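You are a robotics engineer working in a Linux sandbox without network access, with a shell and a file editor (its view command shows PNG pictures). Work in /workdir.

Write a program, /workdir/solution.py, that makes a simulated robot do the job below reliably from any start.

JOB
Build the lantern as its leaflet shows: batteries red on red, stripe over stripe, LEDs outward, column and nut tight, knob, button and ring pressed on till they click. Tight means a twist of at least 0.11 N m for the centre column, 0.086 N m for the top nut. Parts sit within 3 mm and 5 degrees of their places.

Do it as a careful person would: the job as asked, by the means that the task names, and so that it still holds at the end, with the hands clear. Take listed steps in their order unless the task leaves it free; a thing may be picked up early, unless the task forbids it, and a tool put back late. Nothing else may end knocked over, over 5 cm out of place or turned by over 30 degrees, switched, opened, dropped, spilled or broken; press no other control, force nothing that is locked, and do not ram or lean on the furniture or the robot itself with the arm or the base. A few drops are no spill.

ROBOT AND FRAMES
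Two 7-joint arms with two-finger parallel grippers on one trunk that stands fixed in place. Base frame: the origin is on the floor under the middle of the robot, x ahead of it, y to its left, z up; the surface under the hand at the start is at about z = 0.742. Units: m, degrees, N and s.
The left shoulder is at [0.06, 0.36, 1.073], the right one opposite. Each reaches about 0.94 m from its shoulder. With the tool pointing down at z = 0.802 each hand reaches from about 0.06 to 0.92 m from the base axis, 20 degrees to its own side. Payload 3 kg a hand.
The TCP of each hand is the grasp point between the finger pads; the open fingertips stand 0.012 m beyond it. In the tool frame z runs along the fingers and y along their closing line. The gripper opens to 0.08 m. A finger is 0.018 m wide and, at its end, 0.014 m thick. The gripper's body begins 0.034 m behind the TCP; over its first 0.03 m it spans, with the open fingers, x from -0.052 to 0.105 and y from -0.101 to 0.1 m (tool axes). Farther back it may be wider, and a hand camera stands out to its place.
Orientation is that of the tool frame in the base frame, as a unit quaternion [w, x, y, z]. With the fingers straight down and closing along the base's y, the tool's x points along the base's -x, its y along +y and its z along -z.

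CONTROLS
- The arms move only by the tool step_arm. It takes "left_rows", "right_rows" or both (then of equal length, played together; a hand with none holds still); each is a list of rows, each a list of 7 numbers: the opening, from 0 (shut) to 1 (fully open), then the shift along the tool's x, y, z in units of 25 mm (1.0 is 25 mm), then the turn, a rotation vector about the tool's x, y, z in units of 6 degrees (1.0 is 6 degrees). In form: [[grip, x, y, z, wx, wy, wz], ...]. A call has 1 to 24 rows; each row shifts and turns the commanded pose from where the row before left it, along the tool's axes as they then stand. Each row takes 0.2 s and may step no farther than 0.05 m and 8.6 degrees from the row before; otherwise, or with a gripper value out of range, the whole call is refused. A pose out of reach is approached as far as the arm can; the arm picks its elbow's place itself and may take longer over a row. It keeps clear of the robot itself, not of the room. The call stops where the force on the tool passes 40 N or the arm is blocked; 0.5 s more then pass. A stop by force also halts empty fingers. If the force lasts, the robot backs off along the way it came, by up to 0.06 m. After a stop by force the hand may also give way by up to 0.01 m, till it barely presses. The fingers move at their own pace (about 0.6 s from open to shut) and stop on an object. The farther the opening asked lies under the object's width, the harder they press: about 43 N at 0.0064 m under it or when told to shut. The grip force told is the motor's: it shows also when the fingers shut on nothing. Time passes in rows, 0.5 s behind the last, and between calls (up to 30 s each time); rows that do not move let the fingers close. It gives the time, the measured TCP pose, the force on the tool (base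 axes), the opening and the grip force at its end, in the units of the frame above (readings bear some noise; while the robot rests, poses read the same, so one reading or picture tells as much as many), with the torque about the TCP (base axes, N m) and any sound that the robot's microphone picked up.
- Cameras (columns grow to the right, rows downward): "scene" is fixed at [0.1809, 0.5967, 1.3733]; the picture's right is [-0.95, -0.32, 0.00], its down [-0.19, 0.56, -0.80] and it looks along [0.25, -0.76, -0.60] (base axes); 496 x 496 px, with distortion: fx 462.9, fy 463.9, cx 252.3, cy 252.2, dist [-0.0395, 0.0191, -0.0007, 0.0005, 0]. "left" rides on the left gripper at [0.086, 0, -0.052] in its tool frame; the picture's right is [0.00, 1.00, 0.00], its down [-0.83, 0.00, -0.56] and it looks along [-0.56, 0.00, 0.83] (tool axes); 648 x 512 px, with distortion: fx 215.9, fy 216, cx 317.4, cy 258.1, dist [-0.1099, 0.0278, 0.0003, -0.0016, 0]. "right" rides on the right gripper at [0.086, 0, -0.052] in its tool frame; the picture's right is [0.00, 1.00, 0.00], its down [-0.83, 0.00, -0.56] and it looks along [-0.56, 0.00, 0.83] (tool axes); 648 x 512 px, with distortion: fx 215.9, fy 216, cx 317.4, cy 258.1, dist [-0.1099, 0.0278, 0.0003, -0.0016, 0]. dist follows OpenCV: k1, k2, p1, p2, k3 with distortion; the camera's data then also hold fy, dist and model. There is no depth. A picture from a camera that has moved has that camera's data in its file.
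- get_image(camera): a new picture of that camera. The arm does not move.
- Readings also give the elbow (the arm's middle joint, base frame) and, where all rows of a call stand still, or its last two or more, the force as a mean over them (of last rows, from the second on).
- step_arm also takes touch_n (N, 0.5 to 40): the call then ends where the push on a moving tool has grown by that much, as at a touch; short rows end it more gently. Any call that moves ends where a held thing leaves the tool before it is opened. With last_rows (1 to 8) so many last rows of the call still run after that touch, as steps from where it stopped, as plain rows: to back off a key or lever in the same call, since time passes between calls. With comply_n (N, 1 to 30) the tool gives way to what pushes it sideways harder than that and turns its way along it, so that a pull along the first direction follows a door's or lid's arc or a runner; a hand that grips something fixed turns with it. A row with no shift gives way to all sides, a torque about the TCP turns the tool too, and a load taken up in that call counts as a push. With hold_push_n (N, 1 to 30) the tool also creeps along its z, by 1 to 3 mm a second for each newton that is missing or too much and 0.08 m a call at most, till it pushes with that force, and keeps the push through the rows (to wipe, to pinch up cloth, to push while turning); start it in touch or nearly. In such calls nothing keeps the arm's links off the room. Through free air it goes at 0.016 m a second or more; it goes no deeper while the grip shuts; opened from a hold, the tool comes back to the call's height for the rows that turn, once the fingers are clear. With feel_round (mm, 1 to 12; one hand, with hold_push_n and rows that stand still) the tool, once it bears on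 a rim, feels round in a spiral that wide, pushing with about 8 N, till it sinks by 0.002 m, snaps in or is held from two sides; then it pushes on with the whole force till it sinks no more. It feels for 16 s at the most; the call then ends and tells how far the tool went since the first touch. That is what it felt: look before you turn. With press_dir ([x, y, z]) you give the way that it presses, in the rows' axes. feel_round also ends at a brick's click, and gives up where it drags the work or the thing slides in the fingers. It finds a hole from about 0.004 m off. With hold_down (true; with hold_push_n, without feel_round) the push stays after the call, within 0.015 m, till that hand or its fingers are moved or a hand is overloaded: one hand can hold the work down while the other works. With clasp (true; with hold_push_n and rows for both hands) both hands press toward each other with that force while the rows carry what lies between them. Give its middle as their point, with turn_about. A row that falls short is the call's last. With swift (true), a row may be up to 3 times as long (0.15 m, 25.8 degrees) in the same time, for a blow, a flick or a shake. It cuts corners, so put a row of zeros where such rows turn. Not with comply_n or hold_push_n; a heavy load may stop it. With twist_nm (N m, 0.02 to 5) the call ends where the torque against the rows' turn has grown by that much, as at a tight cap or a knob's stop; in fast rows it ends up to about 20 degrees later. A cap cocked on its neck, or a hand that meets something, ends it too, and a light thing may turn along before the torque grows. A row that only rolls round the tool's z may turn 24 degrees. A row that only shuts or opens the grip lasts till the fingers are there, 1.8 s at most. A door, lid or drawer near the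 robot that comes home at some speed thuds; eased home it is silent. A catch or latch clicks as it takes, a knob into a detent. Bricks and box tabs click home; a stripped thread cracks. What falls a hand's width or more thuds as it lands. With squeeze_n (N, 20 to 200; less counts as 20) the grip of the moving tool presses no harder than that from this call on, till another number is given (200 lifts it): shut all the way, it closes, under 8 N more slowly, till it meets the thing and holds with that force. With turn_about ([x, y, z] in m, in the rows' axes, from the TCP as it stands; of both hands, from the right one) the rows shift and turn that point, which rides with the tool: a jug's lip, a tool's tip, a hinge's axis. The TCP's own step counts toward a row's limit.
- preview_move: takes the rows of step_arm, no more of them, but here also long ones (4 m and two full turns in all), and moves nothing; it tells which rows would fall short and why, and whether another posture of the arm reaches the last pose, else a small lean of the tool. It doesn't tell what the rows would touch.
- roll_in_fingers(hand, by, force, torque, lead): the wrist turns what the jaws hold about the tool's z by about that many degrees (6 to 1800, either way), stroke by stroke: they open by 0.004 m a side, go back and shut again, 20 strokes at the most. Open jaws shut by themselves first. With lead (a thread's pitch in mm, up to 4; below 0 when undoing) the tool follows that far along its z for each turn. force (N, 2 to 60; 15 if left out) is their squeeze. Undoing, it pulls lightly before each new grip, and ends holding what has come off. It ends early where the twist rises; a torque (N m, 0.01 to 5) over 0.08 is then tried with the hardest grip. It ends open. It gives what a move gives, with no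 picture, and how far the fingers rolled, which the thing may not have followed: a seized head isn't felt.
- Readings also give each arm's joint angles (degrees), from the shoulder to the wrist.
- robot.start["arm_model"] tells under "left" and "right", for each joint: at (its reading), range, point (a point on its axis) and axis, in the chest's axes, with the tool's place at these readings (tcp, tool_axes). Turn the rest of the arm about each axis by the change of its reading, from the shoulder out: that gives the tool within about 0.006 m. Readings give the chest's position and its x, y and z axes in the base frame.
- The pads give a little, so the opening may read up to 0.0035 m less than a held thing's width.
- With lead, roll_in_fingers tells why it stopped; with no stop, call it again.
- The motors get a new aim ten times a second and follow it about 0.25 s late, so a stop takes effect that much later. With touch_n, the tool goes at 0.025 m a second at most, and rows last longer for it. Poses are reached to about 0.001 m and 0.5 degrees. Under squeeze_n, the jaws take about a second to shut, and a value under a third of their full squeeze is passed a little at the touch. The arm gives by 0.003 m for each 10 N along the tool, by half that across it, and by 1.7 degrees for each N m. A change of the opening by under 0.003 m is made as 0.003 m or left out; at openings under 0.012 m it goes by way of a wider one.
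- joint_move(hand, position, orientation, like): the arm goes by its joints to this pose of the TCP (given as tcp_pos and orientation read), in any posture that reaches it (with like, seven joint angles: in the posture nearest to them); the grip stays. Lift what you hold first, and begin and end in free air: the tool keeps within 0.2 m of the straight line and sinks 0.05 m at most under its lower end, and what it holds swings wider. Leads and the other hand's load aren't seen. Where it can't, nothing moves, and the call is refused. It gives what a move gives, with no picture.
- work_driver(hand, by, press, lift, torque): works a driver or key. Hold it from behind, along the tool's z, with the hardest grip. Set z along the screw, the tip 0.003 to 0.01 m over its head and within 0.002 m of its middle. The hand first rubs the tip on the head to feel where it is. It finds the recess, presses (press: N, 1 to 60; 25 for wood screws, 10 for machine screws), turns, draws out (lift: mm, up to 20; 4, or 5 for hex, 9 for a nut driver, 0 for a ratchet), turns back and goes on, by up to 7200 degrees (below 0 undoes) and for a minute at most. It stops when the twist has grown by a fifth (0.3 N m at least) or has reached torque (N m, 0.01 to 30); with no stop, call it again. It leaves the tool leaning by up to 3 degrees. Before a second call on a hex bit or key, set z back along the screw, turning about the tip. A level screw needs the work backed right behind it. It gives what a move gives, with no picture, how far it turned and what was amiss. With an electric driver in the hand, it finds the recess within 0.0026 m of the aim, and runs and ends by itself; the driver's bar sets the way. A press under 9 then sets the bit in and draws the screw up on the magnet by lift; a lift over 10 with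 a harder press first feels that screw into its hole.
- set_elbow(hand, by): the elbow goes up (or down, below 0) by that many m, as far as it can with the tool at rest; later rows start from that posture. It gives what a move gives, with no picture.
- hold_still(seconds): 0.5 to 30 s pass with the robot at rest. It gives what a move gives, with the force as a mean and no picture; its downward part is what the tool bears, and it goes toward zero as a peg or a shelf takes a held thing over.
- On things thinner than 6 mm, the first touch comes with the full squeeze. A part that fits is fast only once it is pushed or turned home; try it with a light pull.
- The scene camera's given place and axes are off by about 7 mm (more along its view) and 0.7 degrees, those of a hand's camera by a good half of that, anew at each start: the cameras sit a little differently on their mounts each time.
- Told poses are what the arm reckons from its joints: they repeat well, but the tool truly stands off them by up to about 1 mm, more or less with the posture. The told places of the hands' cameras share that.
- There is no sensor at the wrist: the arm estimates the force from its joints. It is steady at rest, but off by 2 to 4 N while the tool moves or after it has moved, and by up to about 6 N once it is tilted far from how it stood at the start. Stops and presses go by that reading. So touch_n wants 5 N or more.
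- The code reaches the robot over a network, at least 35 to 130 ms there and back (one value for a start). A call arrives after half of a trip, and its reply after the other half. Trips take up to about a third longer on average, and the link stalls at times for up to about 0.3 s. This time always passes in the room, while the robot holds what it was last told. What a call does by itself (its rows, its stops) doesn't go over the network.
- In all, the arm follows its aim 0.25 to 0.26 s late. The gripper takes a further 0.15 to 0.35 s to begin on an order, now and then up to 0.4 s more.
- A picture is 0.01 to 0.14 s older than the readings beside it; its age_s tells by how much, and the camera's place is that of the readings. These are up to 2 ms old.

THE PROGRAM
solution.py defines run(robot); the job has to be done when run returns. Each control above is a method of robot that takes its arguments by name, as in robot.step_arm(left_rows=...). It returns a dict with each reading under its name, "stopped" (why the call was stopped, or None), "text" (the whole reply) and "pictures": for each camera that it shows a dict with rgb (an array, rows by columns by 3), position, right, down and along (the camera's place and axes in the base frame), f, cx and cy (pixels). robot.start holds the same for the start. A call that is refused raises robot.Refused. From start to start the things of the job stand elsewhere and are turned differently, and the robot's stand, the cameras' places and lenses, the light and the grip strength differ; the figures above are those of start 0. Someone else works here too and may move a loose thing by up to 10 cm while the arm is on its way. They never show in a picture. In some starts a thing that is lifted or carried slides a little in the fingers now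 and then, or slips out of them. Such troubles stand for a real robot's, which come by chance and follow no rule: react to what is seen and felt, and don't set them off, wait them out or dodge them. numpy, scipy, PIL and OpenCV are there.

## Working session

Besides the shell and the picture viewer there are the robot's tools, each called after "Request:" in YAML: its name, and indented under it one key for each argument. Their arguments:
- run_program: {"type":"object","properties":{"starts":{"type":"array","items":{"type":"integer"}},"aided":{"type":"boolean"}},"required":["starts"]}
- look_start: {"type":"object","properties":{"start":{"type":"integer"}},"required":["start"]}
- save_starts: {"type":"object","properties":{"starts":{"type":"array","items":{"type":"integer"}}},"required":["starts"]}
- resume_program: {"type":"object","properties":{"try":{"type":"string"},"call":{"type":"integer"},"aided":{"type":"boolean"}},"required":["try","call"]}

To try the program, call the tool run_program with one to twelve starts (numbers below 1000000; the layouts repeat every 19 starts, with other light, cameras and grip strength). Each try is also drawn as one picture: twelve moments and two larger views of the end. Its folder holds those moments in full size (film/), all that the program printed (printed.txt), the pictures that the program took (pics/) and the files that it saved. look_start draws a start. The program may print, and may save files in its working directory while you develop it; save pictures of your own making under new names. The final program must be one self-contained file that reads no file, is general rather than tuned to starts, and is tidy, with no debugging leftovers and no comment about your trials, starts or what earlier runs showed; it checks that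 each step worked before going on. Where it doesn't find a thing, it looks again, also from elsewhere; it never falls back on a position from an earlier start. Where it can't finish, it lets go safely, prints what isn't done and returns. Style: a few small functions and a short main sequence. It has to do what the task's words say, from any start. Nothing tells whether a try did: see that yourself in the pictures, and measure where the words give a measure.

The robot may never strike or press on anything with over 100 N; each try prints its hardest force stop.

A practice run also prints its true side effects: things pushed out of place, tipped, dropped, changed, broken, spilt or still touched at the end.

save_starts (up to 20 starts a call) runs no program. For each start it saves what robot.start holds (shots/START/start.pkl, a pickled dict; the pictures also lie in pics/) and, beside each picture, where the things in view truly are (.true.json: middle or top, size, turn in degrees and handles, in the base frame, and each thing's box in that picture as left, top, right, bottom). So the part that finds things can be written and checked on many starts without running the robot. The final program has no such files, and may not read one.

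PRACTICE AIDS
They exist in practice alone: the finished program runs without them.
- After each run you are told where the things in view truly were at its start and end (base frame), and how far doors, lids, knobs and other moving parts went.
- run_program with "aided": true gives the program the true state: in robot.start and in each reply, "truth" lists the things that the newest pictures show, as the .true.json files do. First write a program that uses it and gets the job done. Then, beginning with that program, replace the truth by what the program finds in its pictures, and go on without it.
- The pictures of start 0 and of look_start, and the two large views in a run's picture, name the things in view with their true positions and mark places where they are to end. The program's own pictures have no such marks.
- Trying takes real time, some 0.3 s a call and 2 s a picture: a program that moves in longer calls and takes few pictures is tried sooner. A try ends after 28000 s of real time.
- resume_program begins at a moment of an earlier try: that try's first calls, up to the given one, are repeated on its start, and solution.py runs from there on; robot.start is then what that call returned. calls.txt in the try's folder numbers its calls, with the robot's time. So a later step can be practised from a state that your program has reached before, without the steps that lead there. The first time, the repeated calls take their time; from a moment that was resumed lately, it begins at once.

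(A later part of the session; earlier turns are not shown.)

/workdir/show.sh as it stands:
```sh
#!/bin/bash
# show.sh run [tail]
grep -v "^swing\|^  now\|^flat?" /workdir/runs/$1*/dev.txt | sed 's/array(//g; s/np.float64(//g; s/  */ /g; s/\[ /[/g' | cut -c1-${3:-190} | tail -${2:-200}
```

Request:
run_program:
  starts: [49,50,51,52,53,54,55,56,57,58]
  aided: true

```text
start 49: the program ran to its end; ended at 1530 s after 639 calls; force stops 0; side effects: none; picture: runs/037_start49/film.png
truly, at the start (base frame, m): lantern base middle [0.496, -0.038, 0.752], turned -136.0 degrees; battery middle [0.595, 0.114, 0.759], turned 111.0 degrees; battery middle [0.65, 0.341, 0.759], turned 1.0 degrees; lantern deck middle [0.415, 0.344, 0.768], turned -157.0 degrees; led board middle [0.591, 0.368, 0.783], turned -90.0 degrees; led board middle [0.589, 0.326, 0.783], turned -90.0 degrees; led board middle [0.589, 0.284, 0.783], turned -90.0 degrees; led board middle [0.589, 0.242, 0.783], turned -90.0 degrees; guard rod middle [0.615, -0.11, 0.794], turned -90.0 degrees; guard rod middle [0.615, -0.152, 0.794], turned -90.0 degrees; guard rod middle [0.615, -0.194, 0.794], turned -90.0 degrees; guard rod middle [0.615, -0.236, 0.794], turned -90.0 degrees; board retainer middle [0.339, -0.23, 0.749], turned -111.0 degrees; clear globe middle [0.438, -0.187, 0.788], turned 94.0 degrees; lantern hood middle [0.433, -0.356, 0.756], turned 87.0 degrees; dimmer knob middle [0.374, -0.148, 0.749], turned -176.0 degrees
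truly, at the end (base frame, m): lantern base middle [0.485, 0.015, 0.752], turned -151.0 degrees; lantern deck middle [0.485, 0.015, 0.778], turned -151.0 degrees; led board middle [0.498, 0.023, 0.827], turned 119.0 degrees; led board middle [0.471, 0.008, 0.827], turned -61.0 degrees; led board middle [0.479, 0.027, 0.827], turned -151.0 degrees; guard rod middle [0.473, -0.027, 0.834], turned -106.0 degrees; guard rod middle [0.527, 0.003, 0.834], turned -16.0 degrees; guard rod middle [0.497, 0.057, 0.834], turned -106.0 degrees; guard rod middle [0.443, 0.027, 0.834], turned 59.0 degrees; board retainer middle [0.485, 0.015, 0.863], turned -141.0 degrees; clear globe middle [0.484, 0.015, 0.834], turned 111.0 degrees; lantern hood middle [0.484, 0.015, 0.887], turned 133.0 degrees; dimmer knob middle [0.465, 0.05, 0.795], turned 139.0 degrees; switch button middle [0.504, -0.02, 0.795], turned 99.0 degrees; centre column middle [0.485, 0.015, 0.837], turned -65.0 degrees; top nut middle [0.485, 0.015, 0.907], turned -3.0 degrees
FAILED ring at call 638
Traceback (most recent call last):
  File "solution.py", line 1003, in travel
    self.move(*stops, step=0.025 if carried else 0.04)
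    ~~~~~~~~~^^^^^^^^^^^^^^^^^^^^^^^^^^^^^^^^^^^^^^^^^
  File "solution.py", line 970, in move
    raise Trouble("the arm was stopped on its way")
<run_path>.Trouble: the arm was stopped on its way

start 50: the program ran to its end; ended at 1507 s after 599 calls; force stops 1, the hardest at 40 N; side effects: none; picture: runs/037_start50/film.png
truly, at the start (base frame, m): lantern base middle [0.383, -0.009, 0.752], turned -70.0 degrees; battery middle [0.513, -0.011, 0.759], turned -4.0 degrees; battery middle [0.59, 0.079, 0.759], turned 51.0 degrees; lantern deck middle [0.357, 0.164, 0.768], turned -92.0 degrees; led board middle [0.541, 0.218, 0.783], turned -90.0 degrees; led board middle [0.539, 0.176, 0.783], turned -90.0 degrees; led board middle [0.539, 0.134, 0.783], turned -90.0 degrees; led board middle [0.539, 0.092, 0.783], turned -90.0 degrees; guard rod middle [0.565, -0.26, 0.794], turned -90.0 degrees; guard rod middle [0.565, -0.302, 0.794], turned -90.0 degrees; guard rod middle [0.565, -0.344, 0.794], turned -90.0 degrees; guard rod middle [0.565, -0.386, 0.794], turned -90.0 degrees; board retainer middle [0.358, -0.335, 0.749], turned -8.0 degrees; clear globe middle [0.707, -0.425, 0.788], turned -82.0 degrees; lantern hood middle [0.499, -0.155, 0.756], turned 166.0 degrees; dimmer knob middle [0.52, -0.285, 0.749], turned -135.0 degrees
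truly, at the end (base frame, m): lantern base middle [0.383, -0.009, 0.752], turned -79.0 degrees; lantern deck middle [0.383, -0.009, 0.778], turned -79.0 degrees; guard rod middle [0.359, -0.045, 0.834], turned 145.0 degrees; clear globe middle [0.383, -0.009, 0.834], turned -26.0 degrees; lantern hood middle [0.383, -0.009, 0.887], turned 178.0 degrees; dimmer knob middle [0.344, -0.017, 0.795], turned 56.0 degrees; centre column middle [0.383, -0.009, 0.837], turned -43.0 degrees; top nut middle [0.383, -0.009, 0.907], turned -161.0 degrees; hanging ring middle [0.383, -0.009, 0.94], turned -79.0 degrees
ALL DONE

start 51: the program ran to its end; ended at 1424 s after 554 calls; force stops 0; side effects: none; picture: runs/037_start51/film.png
truly, at the start (base frame, m): lantern base middle [0.58, -0.054, 0.752], turned 89.0 degrees; battery middle [0.565, 0.155, 0.759], turned 63.0 degrees; battery middle [0.552, 0.065, 0.759], turned 151.0 degrees; lantern deck middle [0.436, 0.031, 0.768], turned 163.0 degrees; led board middle [0.641, 0.268, 0.783], turned -90.0 degrees; led board middle [0.639, 0.226, 0.783], turned -90.0 degrees; led board middle [0.639, 0.184, 0.783], turned -90.0 degrees; led board middle [0.639, 0.142, 0.783], turned -90.0 degrees; guard rod middle [0.665, -0.21, 0.794], turned -90.0 degrees; guard rod middle [0.665, -0.252, 0.794], turned -90.0 degrees; guard rod middle [0.665, -0.294, 0.794], turned -90.0 degrees; guard rod middle [0.665, -0.336, 0.794], turned -90.0 degrees; board retainer middle [0.708, -0.115, 0.749], turned 86.0 degrees; clear globe middle [0.419, -0.155, 0.788], turned -64.0 degrees; lantern hood middle [0.575, -0.303, 0.756], turned -97.0 degrees; dimmer knob middle [0.617, 0.024, 0.749], turned 102.0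 degrees
truly, at the end (base frame, m): lantern base middle [0.581, -0.056, 0.752], turned 86.0 degrees; lantern deck middle [0.581, -0.056, 0.778], turned 86.0 degrees; led board middle [0.596, -0.057, 0.827], turned 86.0 degrees; led board middle [0.568, -0.055, 0.827], turned -94.0 degrees; led board middle [0.582, -0.041, 0.827], turned 176.0 degrees; guard rod middle [0.552, -0.024, 0.834], turned -49.0 degrees; guard rod middle [0.549, -0.085, 0.834], turned 43.0 degrees; guard rod middle [0.614, -0.027, 0.834], turned -49.0 degrees; clear globe middle [0.581, -0.057, 0.834], turned -52.0 degrees; lantern hood middle [0.581, -0.056, 0.887], turned -71.0 degrees; dimmer knob middle [0.621, -0.059, 0.795], turned -127.0 degrees; switch button middle [0.541, -0.054, 0.795], turned 174.0 degrees; centre column middle [0.581, -0.056, 0.837], turned -74.0 degrees; top nut middle [0.581, -0.056, 0.907], turned -66.0 degrees; hanging ring middle [0.581, -0.056, 0.94], turned -94.0 degrees
ALL DONE

start 52: the program ran to its end; ended at 1560 s after 609 calls; force stops 0; side effects: none; picture: runs/037_start52/film.png
truly, at the start (base frame, m): lantern base middle [0.505, -0.177, 0.752], turned 4.0 degrees; battery middle [0.669, -0.053, 0.759], turned -106.0 degrees; battery middle [0.389, -0.152, 0.759], turned -160.0 degrees; lantern deck middle [0.358, 0.157, 0.768], turned 120.0 degrees; led board middle [0.591, 0.218, 0.783], turned -90.0 degrees; led board middle [0.589, 0.176, 0.783], turned -90.0 degrees; led board middle [0.589, 0.134, 0.783], turned -90.0 degrees; led board middle [0.589, 0.092, 0.783], turned -90.0 degrees; guard rod middle [0.615, -0.26, 0.794], turned -90.0 degrees; guard rod middle [0.615, -0.302, 0.794], turned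 -90.0 degrees; guard rod middle [0.615, -0.344, 0.794], turned -90.0 degrees; guard rod middle [0.615, -0.386, 0.794], turned -90.0 degrees; board retainer middle [0.617, -0.182, 0.749], turned -35.0 degrees; clear globe middle [0.784, -0.436, 0.788], turned 129.0 degrees; lantern hood middle [0.409, -0.467, 0.756], turned -10.0 degrees; dimmer knob middle [0.723, 0.155, 0.749], turned -163.0 degrees
truly, at the end (base frame, m): lantern base middle [0.418, -0.005, 0.752], turned -13.0 degrees; lantern deck middle [0.417, -0.005, 0.778], turned -13.0 degrees; led board middle [0.42, 0.007, 0.827], turned 167.0 degrees; led board middle [0.403, -0.002, 0.827], turned -103.0 degrees; guard rod middle [0.454, 0.018, 0.834], turned -147.0 degrees; guard rod middle [0.394, 0.032, 0.834], turned -58.0 degrees; guard rod middle [0.38, -0.028, 0.834], turned 32.0 degrees; clear globe middle [0.418, -0.006, 0.834], turned 145.0 degrees; lantern hood middle [0.418, -0.006, 0.887], turned 54.0 degrees; dimmer knob middle [0.409, -0.044, 0.795], turned 140.0 degrees; switch button middle [0.426, 0.034, 0.795], turned 154.0 degrees; centre column middle [0.418, -0.005, 0.837], turned -63.0 degrees; top nut middle [0.418, -0.005, 0.907], turned -37.0 degrees; hanging ring middle [0.418, -0.005, 0.94], turned 167.0 degrees
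ALL DONE

start 53: the program ran to its end; ended at 1224 s after 581 calls; force stops 0; side effects: none; picture: runs/037_start53/film.png
truly, at the start (base frame, m): lantern base middle [0.579, -0.057, 0.752], turned -14.0 degrees; battery middle [0.479, 0.035, 0.759], turned 98.0 degrees; battery middle [0.627, 0.15, 0.759], turned -165.0 degrees; lantern deck middle [0.49, 0.154, 0.768], turned 27.0 degrees; led board middle [0.691, 0.268, 0.783], turned -90.0 degrees; led board middle [0.689, 0.226, 0.783], turned -90.0 degrees; led board middle [0.689, 0.184, 0.783], turned -90.0 degrees; led board middle [0.689, 0.142, 0.783], turned -90.0 degrees; guard rod middle [0.715, -0.21, 0.794], turned -90.0 degrees; guard rod middle [0.715, -0.252, 0.794], turned -90.0 degrees; guard rod middle [0.715, -0.294, 0.794], turned -90.0 degrees; guard rod middle [0.715, -0.336, 0.794], turned -90.0 degrees; board retainer middle [0.445, -0.105, 0.749], turned -6.0 degrees; clear globe middle [0.648, -0.213, 0.788], turned 172.0 degrees; lantern hood middle [0.529, -0.263, 0.756], turned 8.0 degrees; dimmer knob middle [0.612, 0.233, 0.749], turned -130.0 degrees
truly, at the end (base frame, m): lantern base middle [0.579, -0.058, 0.752], turned -14.0 degrees; lantern deck middle [0.579, -0.058, 0.778], turned -14.0 degrees; led board middle [0.691, 0.268, 0.783], turned -90.0 degrees; led board middle [0.689, 0.226, 0.783], turned -90.0 degrees; led board middle [0.689, 0.184, 0.783], turned -90.0 degrees; led board middle [0.689, 0.142, 0.783], turned -90.0 degrees; guard rod middle [0.715, -0.21, 0.794], turned -90.0 degrees; guard rod middle [0.715, -0.252, 0.794], turned -90.0 degrees; guard rod middle [0.715, -0.294, 0.794], turned -90.0 degrees; guard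 rod middle [0.715, -0.336, 0.794], turned -90.0 degrees; board retainer middle [0.445, -0.105, 0.749], turned -6.0 degrees; clear globe middle [0.648, -0.213, 0.788], turned 172.0 degrees; lantern hood middle [0.529, -0.263, 0.756], turned 8.0 degrees; dimmer knob middle [0.604, -0.379, 0.75], turned 59.0 degrees; switch button middle [0.589, -0.019, 0.795], turned 162.0 degrees; centre column middle [0.715, -0.382, 0.836], turned -90.0 degrees
FAILED knob at call 580
Traceback (most recent call last):
  File "solution.py", line 1549, in put
    bring(bench, kind, places, snug)
    ~~~~~^^^^^^^^^^^^^^^^^^^^^^^^^^^
  File "solution.py", line 1521, in bring
    raise Trouble(f"the {kind} could not be brought")
<run_path>.Trouble: the knob could not be brought

start 54: the program ran to its end; ended at 1573 s after 579 calls; force stops 0; side effects: none; picture: runs/037_start54/film.png
truly, at the start (base frame, m): lantern base middle [0.713, -0.131, 0.752], turned -12.0 degrees; battery middle [0.469, 0.087, 0.759], turned -90.0 degrees; battery middle [0.831, 0.127, 0.759], turned -142.0 degrees; lantern deck middle [0.565, 0.047, 0.768], turned -11.0 degrees; led board middle [0.691, 0.218, 0.783], turned -90.0 degrees; led board middle [0.689, 0.176, 0.783], turned -90.0 degrees; led board middle [0.689, 0.134, 0.783], turned -90.0 degrees; led board middle [0.689, 0.092, 0.783], turned -90.0 degrees; guard rod middle [0.715, -0.26, 0.794], turned -90.0 degrees; guard rod middle [0.715, -0.302, 0.794], turned -90.0 degrees; guard rod middle [0.715, -0.344, 0.794], turned -90.0 degrees; guard rod middle [0.715, -0.386, 0.794], turned -90.0 degrees; board retainer middle [0.569, -0.149, 0.749], turned -55.0 degrees; clear globe middle [0.782, -0.516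, 0.788], turned 71.0 degrees; lantern hood middle [0.553, -0.516, 0.756], turned -174.0 degrees; dimmer knob middle [0.767, -0.252, 0.749], turned -130.0 degrees
truly, at the end (base frame, m): lantern base middle [0.62, -0.083, 0.752], turned -7.0 degrees; lantern deck middle [0.62, -0.083, 0.778], turned -8.0 degrees; clear globe middle [0.62, -0.083, 0.834], turned 104.0 degrees; lantern hood middle [0.62, -0.083, 0.887], turned -136.0 degrees; dimmer knob middle [0.615, -0.123, 0.795], turned -61.0 degrees; centre column middle [0.62, -0.083, 0.837], turned -71.0 degrees; top nut middle [0.62, -0.083, 0.907], turned -141.0 degrees; hanging ring middle [0.62, -0.083, 0.94], turned -8.0 degrees
ALL DONE

start 55: the program ran to its end; ended at 1629 s after 692 calls; force stops 0; side effects: none; picture: runs/037_start55/film.png
truly, at the start (base frame, m): lantern base middle [0.517, -0.094, 0.752], turned 40.0 degrees; battery middle [0.698, 0.176, 0.759], turned -100.0 degrees; battery middle [0.492, -0.22, 0.759], turned 138.0 degrees; lantern deck middle [0.481, 0.153, 0.768], turned 136.0 degrees; led board middle [0.641, 0.268, 0.783], turned -90.0 degrees; led board middle [0.639, 0.226, 0.783], turned -90.0 degrees; led board middle [0.639, 0.184, 0.783], turned -90.0 degrees; led board middle [0.639, 0.142, 0.783], turned -90.0 degrees; guard rod middle [0.665, -0.21, 0.794], turned -90.0 degrees; guard rod middle [0.665, -0.252, 0.794], turned -90.0 degrees; guard rod middle [0.665, -0.294, 0.794], turned -90.0 degrees; guard rod middle [0.665, -0.336, 0.794], turned -90.0 degrees; board retainer middle [0.367, -0.21, 0.749], turned 106.0 degrees; clear globe middle [0.607, -0.413, 0.788], turned 100.0 degrees; lantern hood middle [0.403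, -0.413, 0.756], turned 104.0 degrees; dimmer knob middle [0.693, 0.03, 0.749], turned 35.0 degrees
truly, at the end (base frame, m): lantern base middle [0.482, -0.041, 0.752], turned 27.0 degrees; lantern deck middle [0.482, -0.041, 0.778], turned 27.0 degrees; led board middle [0.494, -0.035, 0.827], turned 117.0 degrees; led board middle [0.476, -0.029, 0.827], turned -153.0 degrees; led board middle [0.47, -0.047, 0.827], turned -63.0 degrees; guard rod middle [0.495, 0.001, 0.834], turned -108.0 degrees; guard rod middle [0.44, -0.028, 0.834], turned -17.0 degrees; guard rod middle [0.524, -0.054, 0.834], turned -108.0 degrees; clear globe middle [0.482, -0.04, 0.834], turned 130.0 degrees; lantern hood middle [0.482, -0.041, 0.887], turned 157.0 degrees; dimmer knob middle [0.5, -0.076, 0.795], turned 3.0 degrees; switch button middle [0.463, -0.005, 0.795], turned 91.0 degrees; centre column middle [0.482, -0.041, 0.837], turned -79.0 degrees; top nut middle [0.482, -0.041, 0.907], turned -59.0 degrees; hanging ring middle [0.482, -0.041, 0.94], turned 26.0 degrees
ALL DONE

start 56: the program ran to its end; ended at 575 s after 344 calls; force stops 0; side effects: lantern battery2 is still touched; picture: runs/037_start56/film.png
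truly, at the start (base frame, m): lantern base middle [0.563, 0.032, 0.752], turned -77.0 degrees; battery middle [0.78, 0.283, 0.759], turned 15.0 degrees; battery middle [0.388, 0.333, 0.759], turned -16.0 degrees; lantern deck middle [0.513, 0.384, 0.768], turned 86.0 degrees; led board middle [0.591, 0.368, 0.783], turned -90.0 degrees; led board middle [0.589, 0.326, 0.783], turned -90.0 degrees; led board middle [0.589, 0.284, 0.783], turned -90.0 degrees; led board middle [0.589, 0.242, 0.783], turned -90.0 degrees; guard rod middle [0.615, -0.11, 0.794], turned -90.0 degrees; guard rod middle [0.615, -0.152, 0.794], turned -90.0 degrees; guard rod middle [0.615, -0.194, 0.794], turned -90.0 degrees; guard rod middle [0.615, -0.236, 0.794], turned -90.0 degrees; board retainer middle [0.559, -0.164, 0.749], turned -61.0 degrees; clear globe middle [0.426, -0.353, 0.788], turned 166.0 degrees; lantern hood middle [0.349, -0.198, 0.756], turned 14.0 degrees; dimmer knob middle [0.344, 0.019, 0.749], turned -143.0 degrees
truly, at the end (base frame, m): lantern base middle [0.42, -0.039, 0.752], turned -90.0 degrees; battery middle [0.78, 0.283, 0.759], turned 15.0 degrees; battery middle [0.559, -0.001, 0.76], turned -180.0 degrees; lantern deck middle [0.513, 0.384, 0.768], turned 86.0 degrees; led board middle [0.591, 0.368, 0.783], turned -90.0 degrees; led board middle [0.589, 0.326, 0.783], turned -90.0 degrees; led board middle [0.589, 0.284, 0.783], turned -90.0 degrees; led board middle [0.589, 0.242, 0.783], turned -90.0 degrees; guard rod middle [0.615, -0.11, 0.794], turned -90.0 degrees; guard rod middle [0.615, -0.152, 0.794], turned -90.0 degrees; guard rod middle [0.615, -0.194, 0.794], turned -90.0 degrees; guard rod middle [0.615, -0.236, 0.794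], turned -90.0 degrees; board retainer middle [0.559, -0.164, 0.749], turned -61.0 degrees; clear globe middle [0.426, -0.353, 0.788], turned 166.0 degrees; lantern hood middle [0.349, -0.198, 0.756], turned 14.0 degrees; dimmer knob middle [0.344, 0.019, 0.749], turned -143.0 degrees
FAILED battery at call 343
Traceback (most recent call last):
  File "solution.py", line 1510, in bring
    lower(bench, places[k])
    ~~~~~^^^^^^^^^^^^^^^^^^
  File "solution.py", line 1469, in lower
    raise Trouble(f"the {load.name} does not go in")
<run_path>.Trouble: the battery 2 does not go in

start 57: the program ran to its end; ended at 1450 s after 559 calls; force stops 0; side effects: none; picture: runs/037_start57/film.png
truly, at the start (base frame, m): lantern base middle [0.55, -0.152, 0.752], turned 22.0 degrees; battery middle [0.348, -0.056, 0.759], turned -165.0 degrees; battery middle [0.427, -0.167, 0.759], turned -133.0 degrees; lantern deck middle [0.337, 0.118, 0.768], turned 37.0 degrees; led board middle [0.591, 0.168, 0.783], turned -90.0 degrees; led board middle [0.589, 0.126, 0.783], turned -90.0 degrees; led board middle [0.589, 0.084, 0.783], turned -90.0 degrees; led board middle [0.589, 0.042, 0.783], turned -90.0 degrees; guard rod middle [0.615, -0.31, 0.794], turned -90.0 degrees; guard rod middle [0.615, -0.352, 0.794], turned -90.0 degrees; guard rod middle [0.615, -0.394, 0.794], turned -90.0 degrees; guard rod middle [0.615, -0.436, 0.794], turned -90.0 degrees; board retainer middle [0.349, -0.345, 0.749], turned 29.0 degrees; clear globe middle [0.532, -0.536, 0.788], turned 29.0 degrees; lantern hood middle [0.501, -0.361, 0.756], turned -159.0 degrees; dimmer knob middle [0.49, 0.056, 0.749], turned -153.0 degrees
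truly, at the end (base frame, m): lantern base middle [0.482, -0.039, 0.752], turned 24.0 degrees; lantern deck middle [0.482, -0.039, 0.778], turned 24.0 degrees; clear globe middle [0.482, -0.039, 0.834], turned 84.0 degrees; lantern hood middle [0.482, -0.04, 0.887], turned -118.0 degrees; dimmer knob middle [0.499, -0.075, 0.795], turned -83.0 degrees; centre column middle [0.482, -0.039, 0.837], turned -70.0 degrees; top nut middle [0.482, -0.039, 0.907], turned -177.0 degrees; hanging ring middle [0.482, -0.039, 0.94], turned 25.0 degrees
ALL DONE

start 58: the program ran to its end; ended at 1350 s after 495 calls; force stops 0; side effects: none; picture: runs/037_start58/film.png
truly, at the start (base frame, m): lantern base middle [0.658, 0.023, 0.752], turned -101.0 degrees; battery middle [0.507, 0.183, 0.759], turned -114.0 degrees; battery middle [0.533, 0.0, 0.759], turned -86.0 degrees; lantern deck middle [0.782, 0.249, 0.768], turned -69.0 degrees; led board middle [0.691, 0.318, 0.783], turned -90.0 degrees; led board middle [0.689, 0.276, 0.783], turned -90.0 degrees; led board middle [0.689, 0.234, 0.783], turned -90.0 degrees; led board middle [0.689, 0.192, 0.783], turned -90.0 degrees; guard rod middle [0.715, -0.16, 0.794], turned -90.0 degrees; guard rod middle [0.715, -0.202, 0.794], turned -90.0 degrees; guard rod middle [0.715, -0.244, 0.794], turned -90.0 degrees; guard rod middle [0.715, -0.286, 0.794], turned -90.0 degrees; board retainer middle [0.598, -0.129, 0.749], turned 92.0 degrees; clear globe middle [0.518, -0.262, 0.788], turned 2.0 degrees; lantern hood middle [0.633, -0.259, 0.756], turned 89.0 degrees; dimmer knob middle [0.443, 0.107, 0.749], turned 150.0 degrees
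truly, at the end (base frame, m): lantern base middle [0.655, 0.02, 0.752], turned -109.0 degrees; lantern deck middle [0.655, 0.019, 0.778], turned -109.0 degrees; clear globe middle [0.655, 0.02, 0.834], turned 14.0 degrees; lantern hood middle [0.654, 0.019, 0.887], turned 99.0 degrees; dimmer knob middle [0.617, 0.033, 0.795], turned 88.0 degrees; centre column middle [0.655, 0.02, 0.837], turned -66.0 degrees; top nut middle [0.655, 0.02, 0.907], turned -132.0 degrees; hanging ring middle [0.655, 0.02, 0.94], turned -109.0 degrees
ALL DONE
```

```bash
cd /workdir; ./show.sh 037_start49 22 230; echo; grep -h "LOST\|lost:" runs/037_start*/dev.txt | cut -c1-60 | grep "lost:" | sort | uniq -c
```

```text
floor [0.54 -0. 1.08] [-1.5 1. 0. ]
gripped ring right 34.4 [745.1 -244.3 756.4 -142.85 99.66 12.24] [-1.5 53. 11.3 86.7 0.5 43.3 -105.1] 1373.9
table ring [504.04 -160. 757.72 -180. 0. 0. ] [2.06 1.4 -1.72]
lost: the ring has to be found again
look for ring [0.48 -0.16] 3 0.5 ([479.73, -158.33, 750. , -69.15, 69.49, -69.49]), [502.98, -158.44, 750. ]), 90)
plan ring 1.19 True
floor [-0.33 -0.46 0.4 ] [1.6 2.1 0.9]
gripped ring left 14.9 [481.6 -158.6 755.4 0.54 179.88 0. ] [38.4 48.7 13.5 96.3 -17.2 37. 60.9] 1438.2
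meeting 1.35
gripped ring right 5.0 [620.6 69.7 1066.5 -135.08 -0.29 -0.15] [61.7 23.1 -35.9 100.7 68.1 56. -188.8] 1464.8
handed [620.5 101.7 1042.9 100.95 100.49 -42.14] [-19.2 12.3 36.8 116.8 49. 50.8 -105.4] [1.2 4.3 1.1] [-2.9 -0.9 -1.9] 0.0149 None
lantern hood [1.71 -0.66 0. ] 0.66
lower ring [0. 0.] True high 8.5 [-0.22 -0.38] [0.3 1.4 0.2] [88. 15. -48.1 121.6 15.2 49. 1.7]
lower ring [-1.2 0. ] True high 8.8 [-0.07 -0.1 ] [1.2 0.6 0. ] [88.2 15. -48.2 121.6 14.5 49.2 2.8]
lower ring [1.2 0. ] True high 0.8 [-0.47 0.04] [-1.6 0. 0.6] [87. 16.1 -47. 121.5 15.7 48.4 1.8]
press ring True [0.68 0.02 -0.1 ] 
 pressed 15 [-2.8 0.4 16. ] [1.68 0.32 -0.7 ] 
 pressed 22 [-2.1 -1. 20.3] [1.18 0.52 -1.6 ] snap
 truth [('ern base', [485, 15], -151.0, 0, 0), ('ing ring', [485, 15], -151.0, 0, 174)] mine [484.52 14.98 -151.13]
== state ring call 637 t 1527 cpu 43
#638 pos [459.9 -132.7 468.4] F [-0.8 2.1 -1.7] T [-0.03, -0.46, 0.08] w 0.0 32.9 ['the right forearm leant on something, up to 56 N', 'hardest press of base, trunk or arm so far: 37 N', 'stopped in row 9 (right hand): the arm was
== state failed call 639 t 1530 cpu 43

      1 lost: the battery 1 slipped out of the fingers
      2 lost: the battery 2 has to be found again
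      1 lost: the battery 2 is not where it was
      1 lost: the battery 2 slipped out of the fingers
      1 lost: the button is not where it was
      1 lost: the button slipped out of the fingers
      1 lost: the globe is not where it was
     10 lost: the knob has to be found again
      3 lost: the knob slipped out of the fingers
      1 lost: the knob was missed by the fingers
      1 lost: the retainer is not where it was
      1 lost: the retainer slipped out of the fingers
      1 lost: the ring has to be found again
```

```bash
cd /workdir && ./show.sh 037_start53 400 170 | sed -n '/state button/,$p' | head -60
```

```text
== state button call 228 t 486 cpu 45
plan knob 1.36 False
see knob [0.65 -0.26] 1.0
gripped knob left 15.9 [611.9 233.3 758.8 -0.54 179.77 -0.54] [20. 35.3 -6.3 121.4 9.7 23.6 6.3] 499.5
LOST knob [608.8 202.5 850.8 -15.1 -179.25 0.18] 0.0 502.9
lost: the knob slipped out of the fingers
look for knob [0.61 0.2 ] 3 0.4 ([570.84, 243. , 755. , 86.22, -158.01, 0. ]), [570.84, 243. , 748.5 ]), 180)
plan knob -0.85 False
shift knob 2.64 ([0. , 0. , -1.85, -68.88, 0. , 166.3 ]), 116.29007658810836))
floor [0.26 0.1 0.25] [-2.4 0.5 -1.7]
gripped knob left 14.2 [570.6 242.9 757.2 -131.31 -71.64 -54.01] [33.5 34.7 -12. 125.7 -74.6 38.9 -30.9] 542.0
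table knob [536.04 246.87 756.68 78.71 136.34 -17.45] [-0.04 -0.07 0.22]
lost: the knob has to be found again
look for knob [0.54 0.25] 3 0.5 ([542.47, 248.53, 751.03, 28.09, -93.98, 24.85]), [537.08, 244.99, 750.24]), 97)
plan knob -0.85 False
shift knob 3.54 ([7.48, 0. , 16.08, -0. , -105. , 0. ]), 30.000000000000018))
floor [0.54 0.63 0.5 ] [-1.2 -0.7 1.1]
gripped knob right 15.6 [528.6 238.7 757.1 -45.59 151.95 9.21] [41.9 57.8 10.9 84.2 -40.6 21.2 48.6] 607.3
table knob [597.56 -378.59 763.1 147.47 -39.51 68.76] [0.34 -0.11 0. ]
lost: the knob has to be found again
look for knob [0.6 -0.38] 3 0.55 ([598.94, -378.99, 755. , 173.04, -49.58, 0. ]), [598.94, -378.99, 748.5 ]), 180)
plan knob -0.85 False
shift knob 2.63 ([0. , -0. , -1.85, 46.7 , 26.96, -112.74]), 116.31119677179039))
floor [-0.64 -0.11 0.35] [-2. -0.2 0.9]
gripped knob right 16.2 [599.3 -378.8 757. -103.09 -99.07 -42.41] [-25.2 39.5 13.1 116.6 50.5 48.6 35.8] 663.6
table knob [593.01 -384.04 756.68 -40.27 150.31 8.93] [1.09 -0.46 0.32]
lost: the knob has to be found again
look for knob [0.6 -0.38] 3 0.53 ([593.39, -388.45, 750.2 , -109.99, -30.16, -109.99]), [598.98, -385.13, 750.2 ]), 90)
plan knob -0.85 False
shift knob 3.33 ([5.72, -0. , 7. , -142.8 , 0. , 109.58]), 52.5))
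floor [-0.41 -0.72 0.38] [-1.7 1.3 -0.3]
gripped knob right 15.8 [599.7 -385.4 756.5 43.88 -159.52 5.17] [-3. 35.9 1.7 116.7 -13. 41. -21.3] 724.2
table knob [597.02 -381.72 757.1 -40.27 150.31 8.93] [0.18 0.62 1. ]
lost: the knob has to be found again
look for knob [0.59 -0.38] 3 0.55 ([600.35, -379.47, 750.2 , -107.19, -33.95, -107.19]), [605.67, -375.73, 750.2 ]), 90)
plan knob -0.85 False
shift knob 3.37 ([5.72, 0. , 7. , -142.8 , 0. , 109.58]), 52.499999999999986))
floor [-0.57 -0.46 0.38] [0.3 0.8 -0.4]
gripped knob right 15.8 [606.3 -374.9 756.6 50.01 -157.52 7. ] [3.4 36.5 -3.2 115.8 -10.6 40.8 -25.8] 780.1
table knob [597.69 -381. 757.27 -40.27 150.31 8.93] [0.51 0.2 1.03]
lost: the knob has to be found again
look for knob [0.6 -0.38] 3 0.53 ([602.66, -380.46, 750.2 , -111.25, -28.38, -111.25]), [608.37, -377.35, 750.2 ]), 90)
plan knob -0.85 False
shift knob 3.22 ([3.8 , 0. , 7. , -127.28, 0. , 127.28]), 69.1904730469627))
floor [-0.61 -0.29 0.4 ] [-1.8 1.2 0.7]
gripped knob right 15.7 [609.3 -377. 754.6 44.46 -174.42 -0. ] [2.3 34. -3.4 124.7 5.4 21.4 -34.2] 835.2
LOST knob [601.6 -380.4 804.8 -40.33 150.32 8.61] 0.0 839.1
lost: the knob slipped out of the fingers
look for knob [0.6 -0.38] 3 0.55 ([615.67, -364.18, 755. , 176.68, -34.42, -0. ]), [615.67, -364.18, 748.5 ]), 180)
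plan knob -0.85 False
shift knob 2.63 ([0. , 0. , -1.85, 35.18, 35.18, -84.92]), 116.29007658810836))
floor [-0.87 -0.12 0.25] [-2.7 -0.6 2.6]
gripped knob right 15.7 [616. -363.8 757.1 -121.96 -81.89 -50.72] [-22.7 37.8 14.6 120.7 72.8 37.2 34.8] 886.2
table knob [592.8 -384.16 756.68 -40.27 150.31 8.93] [0.4 -0.24 0.42]
lost: the knob has to be found again
look for knob [0.59 -0.38] 3 0.54 ([590.35, -383.95, 750.2 , -110.33, -29.68, -110.33]), [595.97, -380.69, 750.2 ]), 90)
plan knob -0.85 False
shift knob 3.37 ([5.72, -0. , 7. , -142.8 , 0. , 109.58]), 52.50000000000001))
floor [-0.11 -0.46 0.08] [-0.4 -0.3 -1.2]
gripped knob right 15.8 [596.2 -380.8 756.4 42.55 -159.86 5.51] [-1.5 35.5 0.7 117.5 -12.2 40.7 -20.5] 949.2
```

```bash
cd /workdir && ./show.sh 037_start56 400 170 | sed -n '/state survey/,$p' | grep -v "^lower" | head -40;  ./show.sh 037_start56 400 170 | grep "^lower" | head -5
```

```text
== state survey call 16 t 19 cpu 12
shift base 3.78 ([-44.7 , 0. , 25.5 , -127.28, 127.28, 0. ]), 0.0))
see base [-0.33 -3.97] 0.05
look for base [0.56 0.03] 3 0.37 ([600.68, 70. , 742. , -0. , 0. , -168.62]), [600.68, 70. , 751.5 ]), 0)
shift base 3.79 ([0. , 44.7, 25.5, -180. , 0. , 0. ]), 0.0))
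floor [0.4 0.02 0.7 ] [-0.2 0.4 0.1]
gripped base right 2.5 [608.9 25.9 768.2 -17.81 179. 0. ] [22.2 47.5 14.1 96.2 -17. 38.2 33.9] 111.6
table base [419.42 -84.7 767.5 0. 180. 0. ] [-0.62 -0.1 0.4 ]
 truth [('ern base', [420, -40], -90.0, 0, 0)] mine [419.41 -40.04 -180. ]
== state base call 53 t 126 cpu 24
plan battery 2 0.74 False
see battery 2 [1.53 1.03] 0.84
gripped battery 2 right 65.0 [387.6 332.7 772. 143.88 107.59 -0.18] [52.5 65.9 20. 61.7 -22.5 56.1 -179.6] 144.9
lantern base [-1.68 -1.31 -0.27] 0.62
table battery 2 [560. 0.3 772. -127.28 127.28 0. ] [0.6 -0.2 -0.2]
lantern base [0.71 0.41 0.26] 0.62
table battery 2 [560. 0.3 772. -127.28 127.28 0. ] [0.3 -0.4 -0.7]
lantern base [-0.33 -0.06 0.32] 0.67
table battery 2 [560. 0.3 772. -127.28 127.28 0. ] [-0.3 0.7 -1.4]
#343 pos [559.7 1. 28.6] F [0.4 0.1 0.8] T [0.04, 0.09, 0.1] w 0.065 23.6 
== state failed call 344 t 575 cpu 26
lower battery 2 [0. 0.] True high 7.5 [0.3 -0.58] [-0.6 -1.2 -0.6] [49.6 22. -7.9 141.7 10.8 16.4 -57.8]
lower battery 2 [-1.2 0. ] True high 7.7 [0.11 -0.18] [-0.3 0.2 -0.2] [49.8 22. -8.2 141.7 10. 16.8 -57.1]
lower battery 2 [1.2 0. ] True high 7.7 [0.7 0.42] [-0.9 0.9 1.5] [49.3 22.2 -7.6 141. 10.1 17.3 -57.1]
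lower battery 2 [0. 0.] True high 7.5 [0.63 0.22] [-0.8 -1. -0.5] [48.3 22. -6.8 141.7 9.4 16.2 -57.2]
lower battery 2 [-1.2 0. ] True high 7.4 [0.33 0.22] [-0.5 0.3 -0.8] [48. 21.9 -6.7 141.7 9.1 16.8 -57.2]
```

```bash
cd /workdir && head -18 runs/037_start56/dev.txt | cut -c1-120; ls runs/037_start56/pics | head -30; grep -B3 -A3 "not where it was" runs/037_start*/dev.txt | grep "see \|look for" | sed 's/array(//g; s/  */ /g' | cut -c1-200; cat mont.py; cat detect_test.py
```

```text
find mat 0.54 [633.6   15.9   -0.23]
find leaflet 0.41 [684.51 -53.97  -0.74]
find deck 0.63 [512.29 380.99  85.52]
find hood 0.72 [ 348.71 -200.17   -0.4 ]
find base 0.82 [562.02  28.97 -77.02]
find rod rack 0.86 [ 615.93 -215.48   -0.1 ]
find board rack 0.8 [589.02 302.81   0.11]
find battery 1 0.67 [778.68 281.76  16.2 ]
find battery 2 0.63 [386.55 331.68 -15.74]
find retainer 0.81 [ 560.41 -163.38   -0.73]
find ring 0.82 [ 460.5  -293.58  108.17]
find nut 0.93 [639.54 155.19   0.02]
find button 0.94 [461.55  65.57  -0.24]
find knob 0.89 [342.59  18.39  -0.14]
find globe 0.78 [ 426.62 -352.98   -2.37]
== state survey call 16 t 19 cpu 12
shift base 3.78 (array([ -44.7 ,    0.  ,   25.5 , -127.28,  127.28,    0.  ]), np.float64(0.0))
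see base [-0.33 -3.97] 0.05
000_left.json
000_left.png
000_right.json
000_right.png
000_scene.json
000_scene.png
005_left.json
005_left.png
008_left.json
008_left.png
010_left.json
010_left.png
014_right.json
014_right.png
017_right.json
017_right.png
019_right.json
019_right.png
025_right.json
025_right.png
032_left.json
032_left.png
037_left.json
037_left.png
042_left.json
042_left.png
069_scene.json
069_scene.png
075_right.json
075_right.png
runs/037_start49/dev.txt-see battery 2 [0.85 0.36] 0.05
runs/037_start54/dev.txt-see retainer [ 1.01 -5.53] 0.34
runs/037_start54/dev.txt-look for retainer [ 0.57 -0.15] 3 0.54 ([ 564.57, -156.55, 742. , -0. , 0. , 83.36]), [ 564.57, -156.55, 748.5 ]), 0)
runs/037_start54/dev.txt-see globe [-2.57 -2.3 ] 0.02
runs/037_start54/dev.txt-look for globe [ 0.78 -0.52] 3 0.38 ([ 863.2 , -472.49, 742. , -0. , -0. , -146.26]), [ 863.2 , -472.49, 787.5 ]), 0)
runs/037_start55/dev.txt-see button [0. 0.] 0.0
runs/037_start55/dev.txt-look for button [0.56 0.01] 3 0.51 ([596.03, 70.47, 742. , -0. , 0. , 17.47]), [596.03, 70.47, 748.5 ]), 0)
import sys,glob,numpy as np,cv2
from PIL import Image
def mont(fs,out,cols=3,crop=None,s=1,gamma=0.75):
    ims=[]
    for f in fs:
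        a=np.array(Image.open(f).convert('RGB')) if isinstance(f,str) else f
        if crop: a=a[crop[1]:crop[3],crop[0]:crop[2]]
        a=np.clip((a/220.)**gamma*255,0,255).astype('uint8')
        if s!=1: a=cv2.resize(a,None,fx=s,fy=s,interpolation=cv2.INTER_CUBIC)
        a=np.ascontiguousarray(a)
        if isinstance(f,str): cv2.putText(a,f.split('/')[-1][:-4],(3,14),0,0.5,(255,255,0),1)
        ims.append(a)
    h=max(a.shape[0] for a in ims); w=max(a.shape[1] for a in ims)
    rows=(len(ims)+cols-1)//cols
    W=np.zeros((rows*h,cols*w,3),'uint8')
    for i,a in enumerate(ims): W[i//cols*h:i//cols*h+a.shape[0],i%cols*w:i%cols*w+a.shape[1]]=a
    Image.fromarray(W).save(out)
def pics(run): return [f for f in sorted(glob.glob(f'runs/{run}*/pics/*.png'),key=lambda f:int(f.split('/')[-1].split('_')[0])) if not f.split('/')[-1].startswith('000')]
from dev import *
import dev
RUNS=sorted(d.split('/')[-1] for g in (sys.argv[1:] or ['009_','010_']) for d in glob.glob(f'runs/{g}*'))
NAMES={'base':'lantern base','deck':'lantern deck','hood':'lantern hood','battery':'battery','retainer':'board retainer','globe':'clear globe','knob':'dimmer knob','rod':'guard rod','board':'led board','button':'switch button','nut':'top nut','ring':'hanging ring'}
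def one(r):
    L,V=views_of(r); V=V[:6]; t0=time.time(); tr=L[0][2].get('truth',[]); sc={}
    dev.log=lambda *a:sc.__setitem__(a[1],'%.2f'%a[2])
    for W in (V[:3],V[3:]):
        m=mount_by_fingers(W[0])
        for v in W: v.mount=m
    S=Scene(); S.map_table([V[:3],V[3:]])
    line=r[9:]+' %.0fs'%(time.time()-t0)
    for n in list(sc)[2:]:
        k=n.rstrip(' 1234'); line+='|%s %s'%(k[:3],sc.get(n,''))
        if n not in S: line+=' MISSING'; continue
        p=S[n]; c=apply(p,kind_of(n).middle)
        T=[t for t in tr if t['name']==NAMES.get(k)]
        if T:
            t=min(T,key=lambda t:norm(c[:2]-t['centre'][:2])); e=norm(c[:2]-t['centre'][:2])*1000
            if e>2: line+=' e%.0f'%e
            if k in ('base','deck','battery') and abs(wrap(yaw_of(p)-t['yaw']))>1.5: line+=' y%.0f'%wrap(yaw_of(p)-t['yaw'])
    print(line,flush=True)
    pickle.dump((dict(S),[v.mount for v in V]),open(f'tmp/det_{r}.pkl','wb'))
from multiprocessing import Pool
cv2.setNumThreads(1)
with Pool(2) as P: P.map(one,RUNS,1)
```

```bash
cd /workdir && cat tr.py; python3 tr.py 037_start49 632 640 | cut -c1-330; grep -l "leant\|rammed\|leaned" runs/037*/*.txt; cat runs/037_start49/printed.txt | tail -5
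```

```text
from dev import *
L=readlog(sys.argv[1]); a,b=int(sys.argv[2]),int(sys.argv[3]); key=sys.argv[4] if len(sys.argv)>4 else '###'
n0=[n for _,n,_ in notes(sys.argv[1])][0] if L[0][2].get("t",1)>0 else 0
for i,(n,kw,r) in enumerate(L[1:],n0+1):
    if not a<=i<=b: continue
    if n=='get_image': print(i,'img',kw['camera'],[([round(v*1000) for v in t['centre']],t['yaw'],t['tilt']) for t in r.get('truth',[]) if key in t['name']]); continue
    s='left' if 'left_rows' in kw or kw.get('hand')=='left' else 'right'; P=pose_of(r,s)
    print(i,n[:4],s[0],len(kw.get(s+'_rows',[])),''.join(f'{k[:5]}={v} ' for k,v in kw.items() if 'rows' not in k and k!='hand'),r['t'],(P[:3,3]*1000-[0,0,742]).round(1),'h%.0f'%heading(P),'w',round(r[s+'_gripper_width']*1000,1),r[s+'_grasp_force'],'F',r[s+'_force'],(r['stopped'] or '')[:75],r.get('heard') or '')
632 step r 3  1518.2 [484.   15.  240.6] h29 w 0.0 33.1 F [0.9, 1.6, 0.5]  
633 step r 11 touch=6.0  1521.0 [485.2  15.  234.4] h29 w 0.0 33.2 F [-0.3, 0.1, 1.2] stopped in row 11 (right hand): the force on the tool changed by as much as 
634 step r 6 hold_=15  1522.7 [486.2  15.3 233.8] h29 w 0.0 33.3 F [-2.8, 0.4, 16.0]  
635 step r 6 hold_=22  1524.4 [485.7  15.5 232.9] h29 w 0.0 33.4 F [-2.1, -1.0, 20.3]  snap
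636 step r 10  1527.0 [484.4  14.8 263.2] h29 w 0.0 32.9 F [-0.3, 0.0, -1.3]  
637 img scene []
638 step r 17  1530.2 [ 459.9 -132.7  468.4] h18 w 0.0 32.9 F [-0.8, 2.1, -1.7] stopped in row 9 (right hand): the arm was blocked (forearm on something ou 
639 img right []
runs/037_start49/dev.txt
    self.move(*stops, step=0.025 if carried else 0.04)
    ~~~~~~~~~^^^^^^^^^^^^^^^^^^^^^^^^^^^^^^^^^^^^^^^^^
  File "solution.py", line 970, in move
    raise Trouble("the arm was stopped on its way")
<run_path>.Trouble: the arm was stopped on its way
```

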